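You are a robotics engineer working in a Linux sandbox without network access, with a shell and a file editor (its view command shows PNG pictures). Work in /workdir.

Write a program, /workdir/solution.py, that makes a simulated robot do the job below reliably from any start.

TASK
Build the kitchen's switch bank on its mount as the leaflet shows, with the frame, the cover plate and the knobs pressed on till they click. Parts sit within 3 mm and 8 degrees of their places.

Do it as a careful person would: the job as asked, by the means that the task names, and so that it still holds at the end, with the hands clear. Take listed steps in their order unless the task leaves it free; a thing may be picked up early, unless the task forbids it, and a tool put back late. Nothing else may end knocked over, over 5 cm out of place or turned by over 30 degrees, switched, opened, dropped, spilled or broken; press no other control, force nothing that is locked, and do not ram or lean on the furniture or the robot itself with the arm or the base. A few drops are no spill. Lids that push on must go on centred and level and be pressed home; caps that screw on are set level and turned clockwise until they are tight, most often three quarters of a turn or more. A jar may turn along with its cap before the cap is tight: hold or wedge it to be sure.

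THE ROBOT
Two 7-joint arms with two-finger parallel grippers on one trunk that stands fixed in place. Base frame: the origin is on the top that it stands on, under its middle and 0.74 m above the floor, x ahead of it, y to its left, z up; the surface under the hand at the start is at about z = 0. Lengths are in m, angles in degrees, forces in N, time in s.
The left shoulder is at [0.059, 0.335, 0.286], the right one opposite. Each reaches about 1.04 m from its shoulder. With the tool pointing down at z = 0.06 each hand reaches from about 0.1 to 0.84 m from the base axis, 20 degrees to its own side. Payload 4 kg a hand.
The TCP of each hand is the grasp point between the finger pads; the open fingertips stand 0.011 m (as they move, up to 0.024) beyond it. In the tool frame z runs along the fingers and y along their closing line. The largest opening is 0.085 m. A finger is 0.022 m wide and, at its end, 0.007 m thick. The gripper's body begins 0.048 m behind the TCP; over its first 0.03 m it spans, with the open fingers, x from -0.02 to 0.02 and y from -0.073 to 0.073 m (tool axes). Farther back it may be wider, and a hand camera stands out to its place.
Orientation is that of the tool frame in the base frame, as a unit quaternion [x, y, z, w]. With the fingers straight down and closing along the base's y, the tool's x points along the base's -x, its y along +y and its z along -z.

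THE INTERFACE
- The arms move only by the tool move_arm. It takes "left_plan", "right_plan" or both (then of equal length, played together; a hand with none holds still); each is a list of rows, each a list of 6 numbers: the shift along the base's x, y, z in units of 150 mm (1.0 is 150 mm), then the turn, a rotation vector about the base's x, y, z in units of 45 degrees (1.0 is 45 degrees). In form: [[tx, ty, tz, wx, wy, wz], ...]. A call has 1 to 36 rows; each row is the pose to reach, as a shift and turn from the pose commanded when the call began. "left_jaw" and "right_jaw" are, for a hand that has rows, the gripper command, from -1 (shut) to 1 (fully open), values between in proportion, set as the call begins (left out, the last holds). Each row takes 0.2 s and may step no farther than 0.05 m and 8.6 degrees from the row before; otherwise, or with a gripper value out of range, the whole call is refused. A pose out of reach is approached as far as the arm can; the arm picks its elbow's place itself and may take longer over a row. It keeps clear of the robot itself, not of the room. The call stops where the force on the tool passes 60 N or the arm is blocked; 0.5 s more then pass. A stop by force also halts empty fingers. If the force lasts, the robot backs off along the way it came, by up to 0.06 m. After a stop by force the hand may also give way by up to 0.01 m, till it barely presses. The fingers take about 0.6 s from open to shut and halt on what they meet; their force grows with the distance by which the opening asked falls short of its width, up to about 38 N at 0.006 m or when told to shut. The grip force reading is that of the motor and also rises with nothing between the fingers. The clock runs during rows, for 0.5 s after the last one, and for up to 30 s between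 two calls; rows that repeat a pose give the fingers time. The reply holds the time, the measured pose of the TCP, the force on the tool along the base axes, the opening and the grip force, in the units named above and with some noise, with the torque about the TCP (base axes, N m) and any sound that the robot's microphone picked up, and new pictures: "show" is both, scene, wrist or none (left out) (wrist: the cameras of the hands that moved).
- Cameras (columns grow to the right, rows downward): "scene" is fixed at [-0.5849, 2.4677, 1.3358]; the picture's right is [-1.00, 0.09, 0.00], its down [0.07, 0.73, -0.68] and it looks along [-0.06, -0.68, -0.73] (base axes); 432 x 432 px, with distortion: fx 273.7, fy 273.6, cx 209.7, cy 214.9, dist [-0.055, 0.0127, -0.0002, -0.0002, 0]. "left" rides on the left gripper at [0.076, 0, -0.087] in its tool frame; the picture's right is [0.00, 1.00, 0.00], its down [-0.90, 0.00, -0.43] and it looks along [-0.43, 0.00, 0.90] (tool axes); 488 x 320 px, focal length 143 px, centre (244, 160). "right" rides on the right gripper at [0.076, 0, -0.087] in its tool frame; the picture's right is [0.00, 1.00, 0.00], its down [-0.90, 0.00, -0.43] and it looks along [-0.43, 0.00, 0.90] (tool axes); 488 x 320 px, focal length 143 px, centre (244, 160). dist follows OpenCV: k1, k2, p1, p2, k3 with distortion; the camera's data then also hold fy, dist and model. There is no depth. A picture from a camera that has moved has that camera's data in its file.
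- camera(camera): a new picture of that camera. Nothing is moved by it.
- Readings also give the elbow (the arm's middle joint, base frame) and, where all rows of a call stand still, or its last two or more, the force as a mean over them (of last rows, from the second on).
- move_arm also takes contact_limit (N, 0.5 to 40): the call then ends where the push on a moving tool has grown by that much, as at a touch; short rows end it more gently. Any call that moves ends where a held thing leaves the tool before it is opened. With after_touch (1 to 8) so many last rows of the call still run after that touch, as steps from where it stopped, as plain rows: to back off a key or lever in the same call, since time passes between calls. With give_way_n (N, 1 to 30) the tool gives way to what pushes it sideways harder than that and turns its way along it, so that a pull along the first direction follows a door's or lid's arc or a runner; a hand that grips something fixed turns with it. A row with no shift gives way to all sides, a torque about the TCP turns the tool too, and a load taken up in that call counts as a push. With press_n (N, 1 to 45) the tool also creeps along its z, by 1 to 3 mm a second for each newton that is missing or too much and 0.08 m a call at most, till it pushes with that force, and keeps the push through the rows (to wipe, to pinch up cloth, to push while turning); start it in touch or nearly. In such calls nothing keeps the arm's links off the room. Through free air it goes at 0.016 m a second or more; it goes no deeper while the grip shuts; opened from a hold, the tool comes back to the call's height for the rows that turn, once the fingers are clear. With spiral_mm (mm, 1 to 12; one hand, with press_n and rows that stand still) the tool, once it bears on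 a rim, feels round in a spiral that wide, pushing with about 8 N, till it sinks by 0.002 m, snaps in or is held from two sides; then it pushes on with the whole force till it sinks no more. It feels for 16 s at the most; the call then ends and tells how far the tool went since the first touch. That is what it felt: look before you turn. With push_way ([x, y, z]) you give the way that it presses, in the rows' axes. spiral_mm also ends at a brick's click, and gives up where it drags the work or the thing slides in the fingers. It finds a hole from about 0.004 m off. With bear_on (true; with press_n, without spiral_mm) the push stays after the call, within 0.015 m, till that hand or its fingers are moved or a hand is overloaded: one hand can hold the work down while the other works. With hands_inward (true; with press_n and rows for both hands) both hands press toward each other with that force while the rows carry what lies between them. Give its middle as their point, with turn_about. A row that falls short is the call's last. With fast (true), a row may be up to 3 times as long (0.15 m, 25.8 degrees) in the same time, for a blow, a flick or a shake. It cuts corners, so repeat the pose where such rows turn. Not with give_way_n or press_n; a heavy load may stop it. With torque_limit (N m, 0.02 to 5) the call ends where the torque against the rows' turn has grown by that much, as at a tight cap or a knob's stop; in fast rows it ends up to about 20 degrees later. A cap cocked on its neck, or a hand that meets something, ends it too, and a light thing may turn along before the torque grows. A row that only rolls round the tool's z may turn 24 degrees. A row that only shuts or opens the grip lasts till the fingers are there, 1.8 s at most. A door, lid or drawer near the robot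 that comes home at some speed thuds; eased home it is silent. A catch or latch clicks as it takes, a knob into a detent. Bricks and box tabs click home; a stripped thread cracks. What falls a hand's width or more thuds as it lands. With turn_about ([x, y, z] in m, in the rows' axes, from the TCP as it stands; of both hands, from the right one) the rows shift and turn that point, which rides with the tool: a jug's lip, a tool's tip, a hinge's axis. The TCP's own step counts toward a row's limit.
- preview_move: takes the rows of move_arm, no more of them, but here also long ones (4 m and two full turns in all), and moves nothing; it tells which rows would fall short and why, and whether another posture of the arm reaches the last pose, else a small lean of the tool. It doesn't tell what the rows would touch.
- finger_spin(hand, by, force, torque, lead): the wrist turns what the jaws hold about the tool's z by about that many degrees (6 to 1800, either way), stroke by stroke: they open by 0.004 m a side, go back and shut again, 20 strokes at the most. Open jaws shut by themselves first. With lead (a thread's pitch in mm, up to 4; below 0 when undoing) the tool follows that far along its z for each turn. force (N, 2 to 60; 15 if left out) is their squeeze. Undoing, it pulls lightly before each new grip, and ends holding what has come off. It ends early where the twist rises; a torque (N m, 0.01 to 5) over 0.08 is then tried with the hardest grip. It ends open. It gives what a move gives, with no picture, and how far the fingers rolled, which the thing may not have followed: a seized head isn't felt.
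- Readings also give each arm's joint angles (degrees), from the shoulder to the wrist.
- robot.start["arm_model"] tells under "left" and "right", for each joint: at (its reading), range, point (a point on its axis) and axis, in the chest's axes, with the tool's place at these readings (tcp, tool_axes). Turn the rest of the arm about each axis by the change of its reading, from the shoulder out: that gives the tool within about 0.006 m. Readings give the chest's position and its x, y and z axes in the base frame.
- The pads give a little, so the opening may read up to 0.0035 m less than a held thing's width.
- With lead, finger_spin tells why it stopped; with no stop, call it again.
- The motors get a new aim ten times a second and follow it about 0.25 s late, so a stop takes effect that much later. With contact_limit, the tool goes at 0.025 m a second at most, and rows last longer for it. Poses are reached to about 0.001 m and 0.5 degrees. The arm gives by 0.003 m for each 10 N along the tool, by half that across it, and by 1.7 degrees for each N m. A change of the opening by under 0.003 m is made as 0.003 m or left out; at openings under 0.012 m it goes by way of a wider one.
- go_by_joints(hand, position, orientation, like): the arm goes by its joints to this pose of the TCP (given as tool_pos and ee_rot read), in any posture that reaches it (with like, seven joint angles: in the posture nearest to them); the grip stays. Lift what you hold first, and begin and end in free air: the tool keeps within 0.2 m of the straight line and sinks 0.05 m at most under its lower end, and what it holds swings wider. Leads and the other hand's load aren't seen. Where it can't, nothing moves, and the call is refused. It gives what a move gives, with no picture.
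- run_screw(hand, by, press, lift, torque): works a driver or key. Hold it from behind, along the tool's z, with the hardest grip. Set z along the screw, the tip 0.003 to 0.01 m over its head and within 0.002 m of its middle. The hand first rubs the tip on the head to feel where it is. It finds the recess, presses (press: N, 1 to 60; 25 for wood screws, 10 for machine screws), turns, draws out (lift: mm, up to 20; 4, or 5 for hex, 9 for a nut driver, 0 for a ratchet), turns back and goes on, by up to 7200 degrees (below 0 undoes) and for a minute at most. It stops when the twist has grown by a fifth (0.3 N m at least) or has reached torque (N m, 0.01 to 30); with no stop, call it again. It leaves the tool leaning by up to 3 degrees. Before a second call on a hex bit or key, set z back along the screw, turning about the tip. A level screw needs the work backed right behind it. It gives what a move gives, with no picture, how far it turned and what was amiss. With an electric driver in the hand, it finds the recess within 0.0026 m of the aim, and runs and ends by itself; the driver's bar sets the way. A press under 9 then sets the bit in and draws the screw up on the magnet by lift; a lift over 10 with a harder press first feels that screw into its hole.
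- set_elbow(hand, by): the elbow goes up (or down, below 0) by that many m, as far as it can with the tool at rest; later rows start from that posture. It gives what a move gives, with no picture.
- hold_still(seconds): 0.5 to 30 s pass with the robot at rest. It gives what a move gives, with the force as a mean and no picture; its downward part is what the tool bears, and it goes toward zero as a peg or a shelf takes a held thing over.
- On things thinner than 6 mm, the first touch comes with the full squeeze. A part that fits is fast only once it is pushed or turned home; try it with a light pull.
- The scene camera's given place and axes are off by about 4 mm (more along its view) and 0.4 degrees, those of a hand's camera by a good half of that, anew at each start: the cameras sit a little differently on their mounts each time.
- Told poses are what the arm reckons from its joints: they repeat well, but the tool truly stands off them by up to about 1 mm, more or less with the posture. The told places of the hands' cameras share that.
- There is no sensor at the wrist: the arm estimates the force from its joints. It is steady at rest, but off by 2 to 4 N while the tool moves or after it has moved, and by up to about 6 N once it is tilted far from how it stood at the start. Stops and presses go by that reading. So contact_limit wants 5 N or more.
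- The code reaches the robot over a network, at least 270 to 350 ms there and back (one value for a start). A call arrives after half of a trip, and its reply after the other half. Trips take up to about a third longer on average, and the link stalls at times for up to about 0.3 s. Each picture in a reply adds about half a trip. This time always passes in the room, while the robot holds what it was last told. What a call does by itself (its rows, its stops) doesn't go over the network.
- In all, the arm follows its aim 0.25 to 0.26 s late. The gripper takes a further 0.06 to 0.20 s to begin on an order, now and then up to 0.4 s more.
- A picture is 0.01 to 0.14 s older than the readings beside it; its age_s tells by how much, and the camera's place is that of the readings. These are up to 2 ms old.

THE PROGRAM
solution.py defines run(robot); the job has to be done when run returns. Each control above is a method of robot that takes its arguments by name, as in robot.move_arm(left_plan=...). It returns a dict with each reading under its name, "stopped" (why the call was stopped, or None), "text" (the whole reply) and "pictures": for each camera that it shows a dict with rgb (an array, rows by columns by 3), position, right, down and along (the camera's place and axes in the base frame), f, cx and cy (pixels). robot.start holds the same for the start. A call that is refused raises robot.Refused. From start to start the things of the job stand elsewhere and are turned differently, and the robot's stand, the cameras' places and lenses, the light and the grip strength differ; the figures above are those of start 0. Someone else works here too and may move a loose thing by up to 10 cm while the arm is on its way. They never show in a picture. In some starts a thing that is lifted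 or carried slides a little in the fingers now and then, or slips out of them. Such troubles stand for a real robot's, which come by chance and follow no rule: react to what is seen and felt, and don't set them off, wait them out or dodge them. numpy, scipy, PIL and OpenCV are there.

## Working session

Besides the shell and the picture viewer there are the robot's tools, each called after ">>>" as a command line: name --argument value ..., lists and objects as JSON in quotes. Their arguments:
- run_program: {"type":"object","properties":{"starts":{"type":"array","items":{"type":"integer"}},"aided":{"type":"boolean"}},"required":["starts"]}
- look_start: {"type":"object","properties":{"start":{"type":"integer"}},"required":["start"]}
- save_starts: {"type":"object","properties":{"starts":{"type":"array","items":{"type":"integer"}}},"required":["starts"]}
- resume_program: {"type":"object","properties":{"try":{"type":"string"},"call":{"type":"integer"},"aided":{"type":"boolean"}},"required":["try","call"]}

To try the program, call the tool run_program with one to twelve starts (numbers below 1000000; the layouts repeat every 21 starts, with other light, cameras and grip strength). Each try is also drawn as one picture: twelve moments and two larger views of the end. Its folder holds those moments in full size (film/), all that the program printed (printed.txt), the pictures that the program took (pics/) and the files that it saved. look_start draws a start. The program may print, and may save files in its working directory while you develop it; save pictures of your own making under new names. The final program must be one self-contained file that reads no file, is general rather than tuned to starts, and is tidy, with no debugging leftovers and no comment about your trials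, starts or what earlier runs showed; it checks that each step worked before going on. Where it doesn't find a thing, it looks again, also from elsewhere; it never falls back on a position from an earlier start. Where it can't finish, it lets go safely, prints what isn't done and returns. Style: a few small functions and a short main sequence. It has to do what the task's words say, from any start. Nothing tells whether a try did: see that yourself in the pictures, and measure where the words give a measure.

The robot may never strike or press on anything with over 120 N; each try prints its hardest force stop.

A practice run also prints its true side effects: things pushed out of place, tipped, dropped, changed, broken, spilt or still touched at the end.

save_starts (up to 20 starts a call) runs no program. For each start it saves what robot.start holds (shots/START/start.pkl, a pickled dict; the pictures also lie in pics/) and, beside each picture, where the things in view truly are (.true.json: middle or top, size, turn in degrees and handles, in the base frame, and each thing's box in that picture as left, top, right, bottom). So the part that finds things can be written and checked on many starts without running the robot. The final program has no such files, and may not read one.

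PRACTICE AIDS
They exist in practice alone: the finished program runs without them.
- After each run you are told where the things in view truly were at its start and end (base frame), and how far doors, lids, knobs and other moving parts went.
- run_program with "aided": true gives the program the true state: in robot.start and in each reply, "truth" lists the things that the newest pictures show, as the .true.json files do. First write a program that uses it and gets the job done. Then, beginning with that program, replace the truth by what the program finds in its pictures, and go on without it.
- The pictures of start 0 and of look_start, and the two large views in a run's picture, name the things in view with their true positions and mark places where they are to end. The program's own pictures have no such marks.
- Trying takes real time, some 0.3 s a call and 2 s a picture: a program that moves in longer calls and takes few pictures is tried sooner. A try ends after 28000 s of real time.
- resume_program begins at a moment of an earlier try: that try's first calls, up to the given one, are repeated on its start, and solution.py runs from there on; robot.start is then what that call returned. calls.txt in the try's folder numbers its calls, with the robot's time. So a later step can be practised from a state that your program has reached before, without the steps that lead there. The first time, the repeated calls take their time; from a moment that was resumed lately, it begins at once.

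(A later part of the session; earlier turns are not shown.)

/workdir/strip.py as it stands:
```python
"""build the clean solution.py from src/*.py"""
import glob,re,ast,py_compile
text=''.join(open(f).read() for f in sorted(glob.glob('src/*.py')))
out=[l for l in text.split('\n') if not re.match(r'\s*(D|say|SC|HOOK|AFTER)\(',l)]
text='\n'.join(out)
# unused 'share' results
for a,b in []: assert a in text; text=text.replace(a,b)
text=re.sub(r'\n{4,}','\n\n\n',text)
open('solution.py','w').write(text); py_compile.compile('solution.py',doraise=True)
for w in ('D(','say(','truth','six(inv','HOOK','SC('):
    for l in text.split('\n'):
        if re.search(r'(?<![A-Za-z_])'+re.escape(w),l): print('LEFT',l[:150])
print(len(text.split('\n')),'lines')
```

```bash
cd /workdir && python strip.py && sed -n 1,480p solution.py
```

```text
LEFT             scores.append(cv2.filter2D(solid, -1, np.float32(2 * inside / inside.sum() - round_it / round_it.sum())) - 1)
1540 lines
"""Build the kitchen's switch bank: frame, modules, cover plate and knobs, with the left hand and its camera.

Poses are 4 x 4 matrices in the base frame; lengths are in m unless a name or a docstring says mm.
"""
from contextlib import suppress
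from dataclasses import dataclass, replace
from functools import lru_cache
from itertools import accumulate, islice, product

import cv2
import numpy as np
from numpy.linalg import inv, norm
from scipy import ndimage
from scipy.optimize import least_squares
from scipy.spatial.transform import Rotation as Rot

MM = 1e-3
PITCH = 26 * MM
DOWN = (0, 0, -1)


class Trouble(Exception):
    """A step did not work."""


# ---------------------------------------------------------------- poses and shapes

def pose(xyz=(0, 0, 0), yaw=0.0, pitch=0.0, roll=0.0):
    return rigid(xyz, Rot.from_euler("ZYX", [yaw, pitch, roll], degrees=True))


def rigid(xyz, rot):
    out = np.tile(np.eye(4), np.shape(xyz)[:-1] + (1, 1))
    out[..., :3, :3], out[..., :3, 3] = rot.as_matrix(), xyz
    return out


def twist(six):
    return rigid(six[:3], Rot.from_rotvec(six[3:]))


def turn_of(at):
    return Rot.from_matrix(at[..., :3, :3])


def yaw_of(at):
    return np.degrees(np.arctan2(at[1, 0], at[0, 0]))


def moved(at, points):
    return points @ np.swapaxes(at[..., :3, :3], -1, -2) + at[..., None, :3, 3]


def raised(at, by):
    return pose((0, 0, by)) @ at


def apart(a, b):
    return norm(a[:3, 3] - b[:3, 3])


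@dataclass
class Box:
    """A box with its edges rounded by a radius."""
    at: np.ndarray
    half: np.ndarray
    radius: float = 0.0

    def put(self, at):
        return Box(at @ self.at, self.half, self.radius)

    def local(self, points):
        return (points - self.at[:3, 3]) @ self.at[:3, :3]

    def distance(self, points):
        d = np.abs(self.local(points)) - self.half
        return norm(np.maximum(d, 0), axis=-1) + np.minimum(d.max(-1), 0) - self.radius

    def hides(self, points, eye, margin):
        start = self.local(points)
        ray = self.local(eye) - start + 1e-12
        half = self.half + self.radius + margin
        a, b = (-half - start) / ray, (half - start) / ray
        return np.minimum(np.maximum(a, b).min(-1), 1) > np.maximum(np.minimum(a, b).max(-1), 0)

    @property
    def corners(self):
        return moved(self.at, self.half * list(product((-1, 1), repeat=3)))

    def skin(self, step):
        ticks = [np.linspace(-h, h, int(np.ceil(2 * h / step)) + 1) for h in self.half]
        grid = np.array(list(product(*ticks)))
        points = moved(self.at, grid[(np.abs(grid) >= self.half - 1e-9).any(1)])
        return np.c_[points, np.full(len(points), self.radius)]


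def block(wide, long, low, high, x=0, y=0, radius=0):
    """A box from sizes in mm."""
    return Box(pose(np.array([x, y, (low + high) / 2]) * MM), np.array([wide, long, high - low]) * MM / 2, radius * MM)


def edge(a, b, face1, face2, smooth=False):
    """Samples of an edge given in mm: point, direction, the normals of its two faces, and if it shows only as a silhouette."""
    a, b = np.array(a, float), np.array(b, float)
    length = norm(b - a)
    count = max(1, round(length / (2.5 if length < 60 else 4)))
    points = a + (np.arange(count)[:, None] + 0.5) / count * (b - a)
    return np.c_[points * MM, np.tile([*(b - a) / length, *face1, *face2, smooth], (count, 1))]


def oblong(wide, long, x=0, y=0):
    return np.array([(-1, -1), (1, -1), (1, 1), (-1, 1)]) * (wide / 2, long / 2) + (x, y)


def ring(radius, x=0, y=0):
    angle = np.linspace(0, 2 * np.pi, 24 if radius > 5 else 10, endpoint=False)
    return radius / np.cos(np.pi / len(angle)) * np.c_[np.cos(angle), np.sin(angle)] + (x, y)


def mark(outline, z, face=(0, 0, 1)):
    """The edges of a figure on a level face."""
    return np.vstack([edge((*a, z), (*b, z), face, face) for a, b in zip(outline, np.roll(outline, -1, 0))])


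def prism(outline, low, high):
    following = np.roll(outline, -1, 0)
    sides = [(b[1] - a[1], a[0] - b[0], 0) / norm(b - a) for a, b in zip(outline, following)]
    edges = []
    for i, (a, b) in enumerate(zip(outline, following)):
        edges += [edge((*a, high), (*b, high), sides[i], (0, 0, 1)), edge((*a, low), (*b, low), sides[i], (0, 0, -1)),
                  edge((*a, low), (*a, high), sides[i], sides[i - 1], len(outline) > 4)]
    return np.vstack(edges)


@dataclass
class Shape:
    """What a kind of thing looks like, with its origin under its middle and its length along y."""
    edges: np.ndarray
    boxes: list


def make_shapes():
    slots = (np.arange(8) - 3.5) * PITCH / MM
    module = [prism(oblong(21.6, 27.6), 1, 23), prism(oblong(23.6, 31.6), 22.5, 31)]
    module_boxes = [block(21.6, 27.6, 0, 23), block(24, 32, 23, 31)]
    knob_boxes = [block(19.4, 8, 0, 13.5), block(8, 19.4, 0, 13.5), block(14.8, 14.8, 0, 13.5)]
    cover_holes = [oblong(25.3, 19.4, y=y) for y in slots[:4]] + [ring(3.8, y=y) for y in slots[4:]]
    switch = Shape(np.vstack(module + [mark(oblong(18, 24), 32), mark(oblong(16, 22), 38)]), module_boxes + [block(16, 22, 31, 37.5)])
    return {
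        "mount": Shape(np.vstack([mark(oblong(104, 292), 40), mark(oblong(38, 214), 40),
                                  edge((-52, 132, 40), (52, 132, 40), (0, 0, 1), (0, 0, 1))]
                                 + [mark(ring(3.2, x, y), 40) for x in (-41, 41) for y in (-134, 122)]),
                       [block(104, 292, 0, 40), block(14, 24, 8, 26, y=156), block(4, 4, 40, 50, y=114), block(4, 4, 40, 50, y=-114)]),
        "frame": Shape(np.vstack([mark(oblong(48, 244), 8)] + [mark(oblong(29, 23, y=y), 8) for y in slots]
                                 + [mark(ring(3.4, y=y), 8) for y in (-114, 114)]),
                       [block(9.5, 244, 0, 8, x=x) for x in (-19.25, 19.25)] + [block(48, 19.5, 0, 8, y=y) for y in (-112.25, 112.25)]),
        "cover": Shape(np.vstack([prism(oblong(57, 253), 0, 21)] + [mark(hole, 21) for hole in cover_holes]), [block(57, 253, 0, 21)]),
        "upset cover": Shape(np.vstack([prism(oblong(57, 253), 0, 21)] + [mark(hole, 18.5, DOWN) for hole in cover_holes]),
                             [block(57, 253, 18.5, 21)] + [block(3, 253, 0, 21, x=x) for x in (-27, 27)]),
        "leaflet": Shape(np.vstack([edge((0, -210, 1), (0, 210, 1), (0, 0, 1), (0, 0, 1))]
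                                   + [edge((0, y, 0), (87, y, 120), (0, 0, 1), (0, 0, 1)) for y in (-210, 210)]),
                         [block(long, 436, -100, 0, x=330 - long / 2, radius=radius).put(pose(pitch=-54)) for long, radius in ((330, 0), (210, 20))]),
        "dimmer": Shape(np.vstack(module + [prism(ring(2.8), 31, 42)]), module_boxes + [block(4.4, 4.4, 31, 44)]),
        "white": switch, "red": switch, "orange": switch,
        "knob": Shape(mark(ring(10.2), 13.5), knob_boxes),
        "upset knob": Shape(prism(ring(10.2), 0, 13.5), knob_boxes),
        "lump": Shape(np.zeros((0, 13)), [block(42, 18, 0, 22), block(18, 42, 0, 22), block(32, 32, 0, 22)]),
        "long lump": Shape(np.zeros((0, 13)), [block(52, 248, 0, 22)]),
    }


SHAPES = make_shapes()
MODULES = ("dimmer", "white", "red", "orange")
LONG_PARTS = ("cover", "frame")
LUMPS = ("lump", "long lump")
RESTS = {"upright": {}, "flat": {"pitch": 87}, "edgeways": {"roll": 84}, "head down": {"roll": 180}}


@dataclass(eq=False)
class Thing:
    """A thing, its pose and the way it rests; a lump is a dropped part whose pose isn't made out."""
    kind: str
    at: np.ndarray
    rest: str = "upright"

    def put(self, at):
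        return replace(self, at=at @ self.at)

    @property
    def shape(self):
        return self.upset and SHAPES.get("upset " + self.kind) or SHAPES[self.kind]

    @property
    def boxes(self):
        return [box.put(self.at) for box in self.shape.boxes]

    @property
    def corners(self):
        return np.vstack([box.corners for box in self.boxes])

    @property
    def middle(self):
        return np.average([box.at[:3, 3] for box in self.boxes], 0, [box.half.prod() for box in self.boxes])

    @property
    def upset(self):
        return self.rest != "upright" or self.kind in LUMPS

    @property
    def long(self):
        return self.kind in (*LONG_PARTS, "long lump")

    @property
    def footing(self):
        """The level pose under its middle."""
        return self.at @ inv(resting(self.kind, self.rest).at)


@lru_cache
def resting(kind, rest):
    """A part as it rests on the table with its middle over the origin; head down, a dimmer tilts and the frame looks the same."""
    turn = {("dimmer", "head down"): {"roll": 139}, ("frame", "head down"): {}}.get((kind, rest), RESTS[rest])
    thing = Thing(kind, pose(**turn), rest)
    low, high = thing.corners.min(0), thing.corners.max(0)
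    return thing.put(pose(-np.r_[(low + high)[:2] / 2, low[2]])) if turn else thing


def boxes_of(things):
    """The room that things take up, with the frame's windows closed."""
    return [box for thing in things for box in ([block(48, 244, 0, 8).put(thing.at)] if thing.kind == "frame" else thing.boxes)]


def fingertip(opening):
    """How far the fingertips stand beyond the TCP."""
    return np.sqrt(0.0575 ** 2 - (opening / 2 - 0.0057) ** 2) - 0.033


def hand_boxes(opening):
    """The fingers with their links, the palm, the camera and the wrist, in the tool frame."""
    def link(a, b, wide):
        (y, z), (dy, dz) = np.add(a, b) / 2, np.subtract(b, a)
        return Box(pose((0, y * MM, z * MM), roll=np.degrees(np.arctan2(dz, dy))), np.array([wide / 2, np.hypot(dy, dz) / 2 + 4, 6]) * MM)

    h, tip = opening / 2 / MM, fingertip(opening) / MM
    inner, outer = (h + 7.5, tip - 45), (h + 25.5, tip - 51)
    finger = [block(22, 7.5, tip - 38, tip, y=h + 3.75), block(16, 6, tip - 40, tip - 7, y=h + 10.5),
              link(inner, outer, 27), link((13, -77), inner, 37), link(outer, (61, -62 - h * 0.6), 22)]
    return finger + [box.put(pose(yaw=180)) for box in finger] + [
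        block(30, 70, -105, -51), block(22, 32, -126, -87, x=-46), block(32, 34, -118, -85, x=81),
        block(42, 92, -166, -134, x=56), block(0, 0, -200, -125, radius=39), block(0, 0, -315, -200, radius=48)]


@lru_cache
def hand_points(opening_mm):
    return np.vstack([box.skin(0.012 if box.half.min() < 0.01 else 0.02) for box in hand_boxes(opening_mm * MM)])


def gaps(tools, points, obstacles):
    """For each pose of the tool and each obstacle, the least gap to the tool's points (x, y, z, radius)."""
    world = moved(np.asarray(tools), points[:, :3])
    low, high = world.min((0, 1)) - 0.12, world.max((0, 1)) + 0.12
    gap = np.full((len(world), len(obstacles)), 0.05)
    for i, box in enumerate(obstacles):
        if (np.abs(box.at[:3, 3] - (low + high) / 2) < (high - low) / 2 + np.abs(box.at[:3, :3]) @ box.half).all():
            gap[:, i] = (box.distance(world) - points[:, 3]).min(1)
    return gap


# ---------------------------------------------------------------- the left arm

SHOULDER = np.array([0.06, 0.33, 0.286])
UPPER_ARM, FOREARM, WRIST = 0.4208, 0.3143, 0.3096
SIDESTEPS = 0.0118, -0.0128
JOINT_END = np.array([175, 126, 175, 145, 175, 117, 175])
MAST = block(0, 0, 0, 800, radius=28).put(pose((0, 0, 0.1), pitch=-17))
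ROBOT_BOXES = [block(0, 0, 0, 230, 60, 330, 53), block(0, 0, 230, 300, 60, 330, 66), block(0, 0, 0, 30, radius=51), block(154, 66, 65, 122), MAST]
TABLE = block(3000, 3000, -100, 0)
THINNEST = 10 * MM


def tool_pose(xyz, yaw, lean):
    """Fingers down, closing on a level line; the wrist leans toward yaw, which tips the camera over the work."""
    return pose(xyz, yaw, 180 + lean)


def skeleton(joints):
    """The elbow, the wrist and the tool's pose for each row of joint angles."""
    q = np.atleast_2d(joints) * [-1, 1, 1, 1, 1, 1, 1] + [0, 0, 0, 0, 0, 0, 180]
    upper = Rot.from_euler("ZYZ", q[:, :3], degrees=True)
    lower = upper * Rot.from_euler("y", q[:, 3:4], degrees=True)
    tool = lower * Rot.from_euler("ZYZ", q[:, 4:], degrees=True)
    elbow = SHOULDER + Rot.from_euler("z", q[:, :1], degrees=True).apply([0, SIDESTEPS[0], 0]) + upper.apply([0, SIDESTEPS[1], UPPER_ARM])
    wrist = elbow + lower.apply([0, 0, FOREARM])
    return elbow, wrist, rigid(wrist + tool.apply([0, 0, WRIST]), tool)


def forward(joints):
    return skeleton(joints)[2]


def forearm_gap(elbow, wrist):
    """How much room the forearm has toward the mast and toward the right arm's side."""
    return np.minimum(MAST.distance(np.linspace(elbow, wrist, 8)).min(0) - 0.05, wrist[..., 1] + 0.23)


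def wrist_of(tool):
    return tool[:3, 3] - WRIST * tool[:3, 2] - SHOULDER


def in_reach(tool):
    return 0.251 < norm(wrist_of(tool)) < 0.715


def postures(tool):
    """Joint angles with the elbow up that reach this pose but for the links' sidesteps, and how awkward each set is."""
    if not in_reach(tool):
        return np.zeros((0, 7)), np.zeros(0)
    wrist = wrist_of(tool)
    span = norm(wrist)
    elbow = np.arccos((span ** 2 - UPPER_ARM ** 2 - FOREARM ** 2) / (2 * UPPER_ARM * FOREARM))
    rise = np.arccos((span ** 2 + UPPER_ARM ** 2 - FOREARM ** 2) / (2 * UPPER_ARM * span))
    swivel = np.radians(np.arange(-50, 51, 10))
    upper = (Rot.from_rotvec(swivel[:, None] * wrist / span)
             * Rot.from_euler("ZY", [np.arctan2(wrist[1], wrist[0]), np.arccos(wrist[2] / span) - rise + 1e-5]))
    hand = (upper * Rot.from_euler("y", elbow)).inv() * turn_of(tool) * Rot.from_euler("z", np.pi)
    q = np.degrees(np.c_[upper.as_euler("ZYZ") * [-1, 1, 1], np.full(len(swivel), elbow), hand.as_euler("ZYZ")])
    room = np.delete(JOINT_END - np.abs(q), 3, 1)
    fold = (span - 0.2433) / MM - 10 * np.sin(np.radians(q[:, 2]))
    cramped = np.c_[35 - room, 28 - q[:, 5], 4 * (9 - fold)].clip(0)
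    behind_mast = max(0, -90 - np.degrees(np.arctan2(wrist[1], wrist[0])))
    cost = (swivel / 0.7) ** 2 + (cramped ** 2).sum(1) / 150 + (behind_mast / 15) ** 2
    usable = (room.min(1) > 8) & (fold > 2) & (forearm_gap(SHOULDER + upper.apply([0, 0, UPPER_ARM]), SHOULDER + wrist) > 0.02)
    return q[usable], cost[usable]


def posture_for(tool, near, weight=1 / 60):
    """The best posture for this pose, coming from the posture near, and its cost."""
    q, cost = postures(tool)
    if not len(q):
        return None, np.inf
    cost = cost + weight * norm(q - near, axis=1)
    return q[cost.argmin()], cost.min()


def refined(q, tool):
    """The joint angles next to q that reach the pose exactly."""
    return least_squares(lambda x: np.r_[(forward(x)[0] - tool).ravel() / MM, (x - q) / 10], q).x


def joint_line(a, b):
    return np.linspace(a, b, int(np.abs(b - a).max() / 3) + 3)


def legs(a, b):
    """Split a move by the joints till each piece is short and stays near the straight line."""
    path = forward(joint_line(a, b))[:, :3, 3]
    off = path - np.linspace(path[0], path[-1], len(path))
    if norm(off, axis=1).max() < 0.12 and path[:, 2].min() > path[[0, -1], 2].min() - 0.03 and np.abs(b - a).max() < 160:
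        return [b]
    return legs(a, (a + b) / 2) + legs((a + b) / 2, b)


class Hand:
    """The left hand: where it is, where it was told to be, and what it holds."""

    def __init__(self, robot):
        self.robot = robot
        self.load = None
        self.clicks = self.pops = 0
        self.camera_error = np.zeros(6)
        self.note(robot.start)
        self.aim = self.at

    def note(self, reply):
        self.reply = reply
        self.at = rigid(reply["left_tool_pos"], Rot.from_quat(reply["left_ee_rot"]))
        self.joints = np.array(reply["left_joint angles"])
        self.opening = reply["left_grip_width"]
        self.clicks += "snap" in str(reply.get("heard"))
        self.pops += "pop" in str(reply.get("heard"))

    def move(self, *targets, opening=None, step=0.03, rest=0, **options):
        """Go straight through these poses; tells whether the move ran to its end."""
        rows, last = [], np.zeros(6)
        for target in targets:
            row = np.r_[target[:3, 3] - self.aim[:3, 3], (turn_of(target) * turn_of(self.aim).inv()).as_rotvec(degrees=True)]
            count = int(max(norm((row - last)[:3]) / step, norm((row - last)[3:]) / 7)) + 1
            rows += np.linspace(last, row, count + 1)[1:].tolist()
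            last = row
        rows = np.array(rows + rows[-1:] * rest) / [0.15, 0.15, 0.15, 45, 45, 45]
        if opening is not None:
            options["left_jaw"] = float(np.clip(opening / 0.0425 - 1, -1, 1))
        self.note(self.robot.move_arm(left_plan=rows.tolist(), **options))
        done = not self.reply["stopped"] and "out of reach" not in self.reply["text"]
        self.aim = targets[-1] if done and "press_n" not in options else self.at
        return done

    def feel(self, *targets, limit):
        """Go through these poses till the hand meets a force, which counts when it repeats; tells whether the hand arrived."""
        stop = None
        while not self.move(*targets, contact_limit=limit) and (stop is None or apart(self.at, stop) > 1.5 * MM):
            stop, targets = self.at, targets[-1:]
        return apart(self.at, targets[-1]) < 3 * MM

    def grip(self, opening):
        self.move(self.aim, opening=opening, rest=3)

    def points(self):
        held = [box.skin(0.015) for box in self.load.boxes] if self.load else []
        return np.vstack([hand_points(round(self.opening / MM))] + held)

    def route(self, goal, obstacles):
        """A way by the joints to the posture goal that keeps clear of the obstacles, or None: chains grow from both ends till they meet."""
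        def room(joints):
            elbow, wrist, tools = skeleton(joints)
            return np.c_[gaps(tools, points, obstacles), forearm_gap(elbow, wrist)]

        def clear(a, b):
            line = joint_line(a, b)
            needed = np.minimum((at_ends + (0.4 * norm(line[:, None] - ends, axis=2)[..., None] - 2) * MM).min(1), 15 * MM)
            return all((room(line[part]) > needed[part]).all() for part in ([len(line) // 2], slice(None)))

        def tightened(chain):
            if len(chain) < 2:
                return []
            reach = next(i for i in range(len(chain) - 1, 0, -1) if i == 1 or clear(chain[0], chain[i]))
            return legs(chain[0], chain[reach]) + tightened(chain[reach:])

        points, ends = self.points(), np.array([self.joints, goal])
        at_ends = room(ends)
        if clear(self.joints, goal):
            return legs(self.joints, goal)
        chains, dice = ([[self.joints]], [[goal]]), np.random.default_rng(0)
        for count in range(1500):
            own, other = chains[count % 2], chains[1 - count % 2]
            chain, stray = own[dice.integers(len(own))], min(1, 0.1 + count / 80)
            at = forward(chain[-1])[0]
            shift, turn = dice.normal((0, 0, 0.02), stray * np.array([0.08, 0.08, 0.04])), dice.normal(0, stray * np.array([6, 6, 30]))
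            via = posture_for(rigid(at[:3, 3] + shift, Rot.from_rotvec(turn, degrees=True) * turn_of(at)), chain[-1], 1 / 5)[0]
            if via is not None and clear(chain[-1], via):
                own.append(chain + [via])
                nearest = min(other, key=lambda far: norm(far[-1] - via))
                if clear(via, nearest[-1]):
                    return tightened((own[-1] + nearest[::-1])[::-1 if count % 2 else 1])
        return None

    def travel(self, target, obstacles, goal=None):
        """Go to a pose in free air by the joints."""
        goal = posture_for(target, self.joints)[0] if goal is None else goal
        route = goal is not None and self.route(refined(goal, target), obstacles)
        if not route:
            raise Trouble("no clear way for the arm")
        for q, at in zip(route, [*forward(route)[:-1], target]):
            if not self.go_by_joints(at, q):
                self.move(raised(self.at, 0.03))
                self.check_load()
                raise Trouble("the arm was stopped on its way")

    def go_by_joints(self, at, q):
        """Go to a pose in the posture q, and where that is refused, follow the same way by rows; tells whether the hand arrived."""
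        try:
            self.note(self.robot.go_by_joints(hand="left", position=at[:3, 3].tolist(),
                                              orientation=turn_of(at).as_quat().tolist(), like=q.tolist()))
        except self.robot.Refused:
            vias = forward(np.linspace(self.joints, q, int(np.abs(q - self.joints).max() / 20) + 2))[1:-1]
            return all(self.move(via) for via in [*vias, at]) and apart(self.at, at) < 5 * MM
        self.aim = self.at if self.reply["stopped"] else at
        return not self.reply["stopped"]

    def check_load(self):
        if self.load and self.opening < THINNEST:
            self.load = None
            raise Trouble("it slipped out of the fingers")

    def look(self, earlier=None):
        self.move(self.aim, show="wrist")
        return View(self, earlier)


def park_right_arm(robot):
```

```bash
cd /workdir && sed -n 480,870p solution.py
```

```text
def park_right_arm(robot):
    start = np.array(robot.start["right_tool_pos"])
    rows = np.vstack([np.linspace(start, [start[0], start[1], 0.38], 6), np.linspace([start[0], start[1], 0.38], [0.36, -0.42, 0.38], 16)])
    robot.move_arm(right_plan=np.c_[(rows - start) / 0.15, np.zeros((len(rows), 3))].tolist())


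# ---------------------------------------------------------------- seeing

def tint(rgb):
    """Green over red and green over blue, as logarithms."""
    return np.log((rgb[..., 1:2] + 4) / (rgb[..., ::2] + 4))


class View:
    """The hand camera's newest picture, with the pose of the hand and what has changed since an earlier view from there."""

    def __init__(self, hand, earlier):
        picture = hand.reply["pictures"]["left"]
        self.rgb = cv2.GaussianBlur(picture["rgb"].astype(np.float32), (0, 0), 0.6)
        self.told = rigid(picture["position"], Rot.from_matrix(np.c_[picture["right"], picture["down"], picture["along"]]))
        self.tint = tint(cv2.GaussianBlur(self.rgb, (0, 0), 0.6))
        self.f, self.centre = picture["f"], np.array([picture["cx"], picture["cy"]]) - 0.5
        self.tool, self.joints = hand.at, hand.joints
        self.hand = [box.put(hand.at) for box in hand_boxes(hand.opening)[:11]]
        self.correct(hand.camera_error)
        self.changed = self.differences(earlier) if earlier else None

    def correct(self, camera_error):
        self.camera = self.told @ twist(camera_error)
        self.eye = self.camera[:3, 3]

    def project(self, points):
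        local = (points - self.eye) @ self.camera[:3, :3]
        return self.centre + self.f * local[..., :2] / np.maximum(local[..., 2:], 1e-3)

    def on_level(self, pixels, z):
        rays = np.c_[(pixels - self.centre) / self.f, np.ones(len(pixels))] @ self.camera[:3, :3].T
        return self.eye + rays * (z - self.eye[2]) / np.minimum(rays[:, 2:], -0.05)

    def sample(self, pixels, image=None):
        grid = pixels.reshape(len(pixels), -1, 2).astype(np.float32)
        values = cv2.remap(self.rgb if image is None else image, grid, None, cv2.INTER_LINEAR, borderMode=cv2.BORDER_REPLICATE)
        return values.reshape(pixels.shape[:-1] + values.shape[2:])

    def sees(self, points, blockers=()):
        seen = (np.abs(self.project(points) - self.centre) < self.centre - 3).all(-1)
        for boxes, margin in ((self.hand, 0.0012), (blockers, -0.0002)):
            for box in boxes:
                seen[seen] = ~box.hides(points[seen], self.eye, margin)
        return seen

    def differences(self, earlier):
        pixels = np.indices(self.rgb.shape[:2])[::-1].reshape(2, -1).T
        then = earlier.sample(earlier.project(self.on_level(pixels, 0.03)).reshape(*self.rgb.shape[:2], 2))
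        ratio = cv2.GaussianBlur(np.log((self.rgb + 15) / (then + 15)), (0, 0), 0.8)
        changed = np.float32(norm(ratio - np.median(ratio, (0, 1)), axis=2) > 0.15)
        return cv2.morphologyEx(changed, cv2.MORPH_CLOSE, np.ones((3, 3), np.uint8))

    def outline(self, things, blockers=()):
        """The samples of the things' edges that this picture shows: points and directions."""
        shown = []
        for thing in things:
            edges = thing.shape.edges
            to_eye = moved(inv(thing.at), self.eye[None]) - edges[:, :3]
            one, two = (to_eye * edges[:, 6:9]).sum(1) > 0, (to_eye * edges[:, 9:12]).sum(1) > 0
            edges = edges[np.where(edges[:, 12] > 0, one != two, one | two)]
            shown.append(np.c_[moved(thing.at, edges[:, :3]), edges[:, 3:6] @ thing.at[:3, :3].T])
        shown = np.vstack(shown)
        return shown[self.sees(shown[:, :3], [*boxes_of(things), *blockers])]

    def across(self, edges, shift=np.eye(4)):
        """The pixels of these samples, and the directions along and across their edges."""
        pixels = self.project(moved(shift, edges[:, :3]))
        along = self.project(moved(shift, edges[:, :3] + MM * edges[:, 3:])) - pixels
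        along /= norm(along, axis=-1, keepdims=True) + 1e-9
        return pixels, along, along[..., ::-1] * (-1, 1)

    def contrast(self, edges, shifts):
        """For each shift, how many of the samples then lie on an edge of the picture that runs their way."""
        pixels, along, normal = self.across(edges, shifts)
        light = self.sample(pixels).mean(-1) + 25
        step, drift = (norm(self.sample(pixels + 0.7 * way) - self.sample(pixels - 0.7 * way), axis=-1) / light for way in (normal, along))
        return ((step - drift) / (step + drift + 0.12)).sum(1)

    def snap(self, edges, reach):
        """Find the picture's edge within reach pixels of each sample: samples, found pixels, normals and weights."""
        if not len(edges):
            return np.zeros((0, 3)), np.zeros((0, 2)), np.zeros((0, 2)), np.zeros(0)
        pixels, along, normal = self.across(edges)
        steps = np.arange(-reach - 1, reach + 1.01, 0.25)
        line = pixels[:, None] + steps[:, None] * normal[:, None]
        profile = sum(self.sample(line + side * along[:, None]) for side in (-0.8, 0, 0.8)) / 3
        slope, steps = norm(profile[:, 6:] - profile[:, :-6], axis=2), steps[4:-4]
        before, here, after = slope[:, :-2], slope[:, 1:-1], slope[:, 2:]
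        merit = np.sqrt(here) * np.exp(-(steps / reach) ** 2) * ((here >= before) & (here > after))
        pick = np.arange(len(edges)), merit.argmax(1)
        shift = steps[pick[1]] + 0.125 * (before - after)[pick] / np.minimum((before + after - 2 * here)[pick], -1e-6)
        weight = (merit[pick] > 0) * np.clip((here[pick] - 3) / 12, 0, 1)
        return edges[:, :3], pixels + np.clip(shift, -reach, reach)[:, None] * normal, normal, weight


def misfit(view, shift, snapped):
    points, found, normal, _ = snapped
    return ((view.project(moved(shift, points)) - found) * normal).sum(-1)


ON_TABLE = (10, 10, 0.1, 0.05, 0.05, 15)


def fit(views, things, freedom=ON_TABLE, blockers=(), pivot=None, reaches=(4, 3, 2, 1.5, 1.5)):
    """Lay the edges of things on those of the pictures; freedom is how far they may be off, in mm and degrees of the pivot's axes.

    Gives the shift that takes them there, and the share of the edges in view that were found.
    """
    pivot = things[0].at if pivot is None else pivot
    sigma = np.r_[np.multiply(freedom[:3], MM), np.radians(freedom[3:])]

    def shift(six):
        return pivot @ twist(six) @ inv(pivot)

    six = np.zeros(6)
    for reach in reaches:
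        back, now = inv(shift(six)), [thing.put(shift(six)) for thing in things]
        snaps = [view.snap(view.outline(now, blockers), reach) for view in views]
        strength = np.concatenate([snapped[3] for snapped in snaps])
        if len(strength) < 12:
            return np.eye(4), 0.0
        for _ in range(3):
            trials = np.array([shift(six + nudge) @ back for nudge in np.eye(7, 6, -1) * 1e-5])
            errors = np.hstack([misfit(view, trials, snapped) for view, snapped in zip(views, snaps)])
            slope = (errors[1:] - errors[0]) / 1e-5
            weighted = slope * strength / (1 + (errors[0] / (0.3 * reach)) ** 2)
            six -= np.linalg.solve(weighted @ slope.T + np.diag(sigma ** -2), weighted @ errors[0] + six / sigma ** 2)
    return shift(six), float(np.mean(strength * np.exp(-(errors[0] / 0.8) ** 2)))


def refit(views, thing, freedom=ON_TABLE, blockers=(), **options):
    shift, share = fit(views, [thing], freedom, blockers, **options)
    return thing.put(shift), share


def search(views, thing, spans, blockers=(), pivot=None):
    """Try every shift of a grid; spans gives its values in mm and degrees for each of the pivot's axes. Gives the thing and its score."""
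    pivot = thing.at if pivot is None else pivot
    six = np.array(list(product(*spans)), float)
    shifts = pivot @ rigid(six[:, :3] * MM, Rot.from_rotvec(six[:, 3:], degrees=True)) @ inv(pivot)
    total, count = np.zeros(len(shifts)), 5
    for view in views:
        edges, weight = view.outline([thing], blockers), min(1, (0.3 / apart(view.camera, thing.at)) ** 3)
        if len(edges):
            total, count = total + weight * view.contrast(edges, shifts), count + weight * len(edges)
    return thing.put(shifts[total.argmax()]), total.max() / count


def span(reach, step):
    return np.arange(-(reach // step), reach // step + 1) * step


def blobs(mask, least):
    count, labels, stats, _ = cv2.connectedComponentsWithStats(mask.astype(np.uint8))
    return [np.argwhere(labels == i) for i in range(1, count) if stats[i, cv2.CC_STAT_AREA] >= least]


def bounds(points):
    """Middle, width, length and yaw of the least oblong round the points, with its length along its own y."""
    middle, (a, b), yaw = cv2.minAreaRect(np.float32(points[:, :2]))
    return np.array(middle), min(a, b), max(a, b), yaw if a < b else yaw + 90


def find_mount(views):
    """The mount, by the blue strip at its end."""
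    best, best_share = None, 0.4
    for view in views:
        red, green, blue = np.moveaxis(view.rgb, 2, 0)
        for blob in blobs((blue > 1.5 * red + 8) & (blue > 1.25 * green + 5), 30):
            middle, wide, long, yaw = bounds(view.on_level(blob[:, ::-1], 0.04))
            if 0.085 < long < 0.125 and wide < 0.03 and norm(middle) < 1 and (best is None or abs(norm(middle - best[:2, 3]) - 0.139) > 0.02):
                for side in (90, -90):
                    guess = Thing("mount", pose((*middle, 0), yaw + side) @ pose((0, -0.139, 0)))
                    mount, share = refit(views, guess, (10, 10, 4, 1, 1, 10), reaches=(6, 5, 4, 3, 2, 2))
                    if share > best_share:
                        best, best_share = mount.at, share
    return best


def calibrate(views, mount):
    """Solve for the camera's true seat on the hand and for the mount, from views with the hand turned different ways."""
    sigma = np.r_[[3 * MM] * 3, [0.007] * 3, 1, 1, 0.3 * MM, 1] / 8
    values = np.r_[np.zeros(6), mount[:2, 3], 0, yaw_of(mount)]
    prior = values.copy()

    def apply(x):
        for view in views:
            view.correct(x[:6])
        return pose(x[6:9], x[9])

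    def errors(x):
        shift = apply(x) @ inv(at)
        return np.concatenate([misfit(view, shift, snapped) * snapped[3] for view, snapped in zip(views, snaps)])

    for reach in (6, 4, 3, 2, 1.5):
        at = apply(values)
        snaps = [view.snap(view.outline([Thing("mount", at)], ROBOT_BOXES), reach) for view in views]
        values = least_squares(lambda x: np.r_[np.arcsinh(errors(x) * 4 / reach) * reach / 4, (x - prior) / sigma / 8], values,
                               x_scale="jac", max_nfev=8).x
    return values[:6], apply(values)


# ---------------------------------------------------------------- finding the loose things

CELL = 2 * MM
FAMILIES = {  # looks; heights and yaws of the search in the chart; further turns and reach (mm, degrees) in the pictures; least merit
    "leaflet": ([("leaflet", "upright")], [0.006], span(12, 2), [0], (4, 40), 2, 1.2),
    "cover": ([("cover", "upright"), ("cover", "head down")], [0.018, 0.005], span(90, 3), [0, 180], (4, 4), 2, 1.6),
    "frame": ([("frame", "upright")], [0.005], span(90, 3), [0], (4, 4), 2, 1.3),
    "module": ([("white", "upright"), ("dimmer", "upright")], [0.028], range(0, 180, 30), [0, 45, 90, 135], (4, 4), 20, 1.3),
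    "knob": ([("knob", "upright")], [0.011], [0], [0], (4, 4), 0, 1.25)}


def family_of(thing):
    return "module" if thing.kind in MODULES else thing.kind


def grid(low, high, z):
    return np.stack(np.meshgrid(np.arange(low[0], high[0], CELL), np.arange(low[1], high[1], CELL), z, indexing="ij"), -1)[:, :, 0]


def depth_in(boxes, points):
    return np.min([box.distance(points) for box in boxes], 0)


def lump(cloud):
    """A stand-in for the part that a cloud of points belongs to."""
    middle, _, long, yaw = bounds(cloud)
    kind, at = "lump", pose(cloud.mean(0))
    if long > 0.15:
        (x, y, z), middle = np.polyfit(moved(inv(pose((*middle, 0), yaw)), cloud)[:, 1], cloud, 1)
        kind, at = "long lump", pose(middle, np.degrees(np.arctan2(-x, y)), roll=np.degrees(np.arctan(z)))
    return Thing(kind, raised(at, max(np.percentile(moved(inv(at), cloud)[:, 2], 5) - 0.01, -at[2, 3])))


def distinct(rated):
    """Pairs of merit and thing, the best first, without the worse ones at the same place."""
    kept = []
    for merit, thing in sorted(rated, key=lambda pair: -pair[0]):
        if all(apart(thing.footing, other.footing) > 0.018 for _, other in kept):
            kept.append((merit, thing))
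    return kept


def table_tint(views, mount):
    points = grid(mount[:2, 3] - (0.2, 0.3), mount[:2, 3] + (0.2, 0.3), 0)[::5, ::5].reshape(-1, 3)
    seen = [view.sample(view.project(points), view.tint)[view.sees(points, Thing("mount", mount).boxes + ROBOT_BOXES)] for view in views]
    return np.median(np.vstack(seen), 0)


class Chart:
    """What is left of the space over the bench when every ray that meets the green top is carved away."""

    def __init__(self, views, mount):
        self.views, self.green = views, table_tint(views, mount)
        self.floor = grid(mount[:2, 3] - (0.34, 0.46), mount[:2, 3] + (0.42, 0.42), 0)
        self.bare = []
        for view in views:
            off = self.green - view.tint
            bare = np.clip(1 - np.maximum(off @ (0.55, 0.83) / 0.16, np.abs(off @ (0.83, -0.55)) / 0.2 - 0.8), 0, 1)
            pixels = np.argwhere(bare > 0)
            bare[tuple(pixels[~view.sees(view.on_level(pixels[:, ::-1], 0), ROBOT_BOXES)].T)] = 0
            self.bare.append(bare.astype(np.float32))

    def solid(self, z, step=1):
        points = self.floor[::step, ::step] + (0, 0, z)
        free = [view.sample(view.project(points), bare) * np.clip((0.75 - norm(points - view.eye, axis=2)) / 0.3, 0, 1)
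                for view, bare in zip(self.views, self.bare)]
        return np.float32(np.clip(1.25 - 1.5 * np.max(free, 0), 0, 1))

    def guesses(self, thing, z, yaws, taken, count):
        """The places on the table where the thing, turned by one of the yaws, best fills the slice at height z."""
        solid, size = self.solid(z), round(np.abs(thing.shape.edges[:, :3]).max() / CELL + 12) * CELL
        patch, scores = grid((-size, -size), (size + MM, size + MM), z), []
        for yaw in yaws:
            depth = depth_in(thing.put(pose(yaw=yaw)).boxes, patch)
            inside, round_it = depth < -0.4 * MM, (depth > 2 * MM) & (depth < 8 * MM)
            scores.append(cv2.filter2D(solid, -1, np.float32(2 * inside / inside.sum() - round_it / round_it.sum())) - 1)
        score, best_yaw = np.max(scores, 0), np.argmax(scores, 0)
        score[depth_in(taken, self.floor + (0, 0, 4 * MM)) < 6 * MM] = 0
        for _ in range(count):
            cell = np.unravel_index(score.argmax(), score.shape)
            if score[cell] > 0.1:
                yield thing.put(pose(self.floor[cell], yaws[best_yaw[cell]])), score[cell]
            score[norm(self.floor - self.floor[cell], axis=2) < 0.02] = 0

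    def find(self, family, taken, count):
        """The count best things of a family, by how well they fill the chart and fit the edges, each with its merit over the least."""
        looks, heights, yaws, flips, reach, turn, least = FAMILIES[family]
        guesses = (guess for z in heights for guess in self.guesses(resting(*looks[0]), z, yaws, taken, count + 5))
        rated = []
        while sum(merit > least + 0.5 for merit, _ in distinct(rated)) < count and (pair := next(guesses, None)):
            guess, fill = pair
            tries = [locate(self.views, resting(*look).put(guess.at @ pose(yaw=flip)), taken, reach, turn) for look in looks for flip in flips]
            thing, score = max(tries, key=lambda found: found[1])
            rated.append((fill + 2 * score + self.silhouette(thing), thing))
        return [(merit - least, thing) for merit, thing in distinct(rated)[:count]]

    def likeliest(self, kind, taken, sources):
        """The best guess of where a small part of this kind may lie on its side, having come from near one of the sources, or None."""
        def merit(pair):
            return pair[1] + self.silhouette(pair[0]) - (min(apart(pair[0].at, source.at) for source in sources) / 0.3) ** 2

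        return max(self.guesses(resting(kind, "flat"), 0.015, range(0, 180, 45), taken, 16), key=merit, default=[None])[0]

    def lumps(self, known, supports, handled):
        """Clouds of points that rest on a support, are not carved away, and have changed in most views or lie in the handled boxes."""
        views = [view for view in self.views if view.changed is not None]
        if not views:
            return []
        heights = np.arange(3 * MM, 0.095, 2 * CELL)
        points = np.array([self.floor[::2, ::2] + (0, 0, z) for z in heights])
        changed = np.array([[view.sample(view.project(level), view.changed) for level in points] for view in views])
        solid = np.array([self.solid(z, 2) > 0.5 for z in heights])
        new = solid & (changed.sum(0) > 1.5)
        weights = np.array([view.sees(points[new], known) / norm(points[new] - view.eye, axis=1) ** 3 for view in views])
        new[new] = ((weights * changed[:, new]).sum(0) > 0.8 * weights.sum(0)) & (np.count_nonzero(weights, 0) > 1)
        new[solid] |= depth_in(handled + [TABLE], points[solid]) < 0
        new[new] = depth_in(known, points[new]) > 2 * MM
        new = ndimage.binary_opening(new, np.ones((2, 2, 2)))
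        labels, count = ndimage.label(ndimage.binary_dilation(new, iterations=2))
        clouds = sorted((points[new & (labels == i + 1)] for i in range(count)), key=len, reverse=True)
        return [cloud for cloud in clouds if len(cloud) > 25 and depth_in(supports + [TABLE], cloud).min() < 0.017][:4]

    def silhouette(self, thing):
        """How well the thing covers what is not bare table, with bare table round it."""
        total, weights = 0, 1e-6
        for view, bare in zip(self.views, self.bare):
            inside, weight = np.zeros(bare.shape, np.uint8), apart(view.camera, thing.at) ** -2
            for box in thing.boxes:
                cv2.fillConvexPoly(inside, cv2.convexHull(np.int32(view.project(box.corners) * 8)), 1, shift=3)
            if inside.sum() > 20 and view.sees(thing.corners).mean() > 0.7:
                round_it = cv2.dilate(inside, np.ones((7, 7), np.uint8)) > inside
                total, weights = total + weight * (bare[round_it].mean() / 2 - bare[inside > 0].mean()), weights + weight
        return total / weights

    def recognise(self, spot, kinds, blockers):
        """The small part of one of these kinds that rests on the table at this spot, whichever way up, or None."""
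        ways = [(kind, rest, yaw) for kind, rest, yaw in product(kinds, RESTS, range(0, 360, 45))
                if (kind in MODULES and (yaw < 180 or rest != "upright")) or (rest, yaw) == ("upright", 0) or (rest == "flat" and yaw < 180)]
        guesses = [resting(kind, rest).put(pose(yaw=yaw)) for kind, rest, yaw in ways]
        tries = [locate(self.views, guess.put(pose((spot - guess.middle) * (1, 1, 0))), blockers, (7, 7), 20) for guess in guesses]
        merits = [score + self.silhouette(thing) - 0.1 * (thing.kind == "knob" and not thing.upset) - (depth_in(blockers, thing.middle) < 3 * MM)
                  for thing, score in tries]
        return tries[np.argmax(merits)][0] if max(merits) > 0.35 else None

    def named(self, module, blockers):
        """Tell the switches apart by the colour of the rocker."""
        if module.kind != "white" or module.upset:
            return module
        top = moved(module.at, np.array(list(product((-3, 0, 3), (-5, 0, 5), [38]))) * MM)
        seen = [view.sample(view.project(top), view.tint)[view.sees(top, blockers)] for view in self.views if apart(view.camera, module.at) < 0.45]
        reddish, bluish = self.green - np.median(np.vstack([*seen, self.green]), 0)
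        module.kind = "orange" if bluish < -0.2 else "red" if reddish > 0.26 else "white"
        return module

    def clutter(self, known):
        """All that is neither bare table nor within the blur round the known boxes."""
        taken = (self.solid(4 * MM) > 0.6) & (depth_in(known, self.floor + (0, 0, 4 * MM)) > 0.03)
        taken = cv2.morphologyEx(np.uint8(taken), cv2.MORPH_OPEN, np.ones((3, 3), np.uint8))
        return Clutter(pose(self.floor.mean((0, 1))), np.r_[np.array(taken.shape) * CELL / 2, 0.085],
                       room=cv2.distanceTransform(1 - taken, cv2.DIST_L2, 5) * CELL)


@dataclass
class Clutter(Box):
    """Things of unknown shape, taken to be as high as the box; room tells how far each cell is from them."""
    room: np.ndarray = None

    def distance(self, points):
        cells = ((self.local(points) + self.half)[..., :2] / CELL).astype(int).clip(0, np.array(self.room.shape) - 1)
        return np.maximum(self.room[cells[..., 0], cells[..., 1]], super().distance(points))


def locate(views, thing, blockers, reach, turn):
    """Search near a thing that rests on the table, then fit it. Gives the thing and its score."""
    views = [view for view in views if apart(view.camera, thing.at) < 0.6]
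    step = 1 if thing.kind in ("frame", "cover", "leaflet") else 5
    turns = span(0 if thing.kind == "knob" and thing.rest != "flat" else turn, step)
    thing, _ = search(views, thing, [span(reach[0], 1.3), span(reach[1], 1.3), [0], [0], [0], turns], blockers, thing.footing)
    thing, _ = refit(views, thing, (2, 2, 0.01, 0.01, 0.01, step if len(turns) > 1 else 0.01), blockers, pivot=thing.footing, reaches=(2, 1.5, 1.5))
    return search(views, thing, [[0]] * 6, blockers)


def plainness(knob, views, blockers):
```

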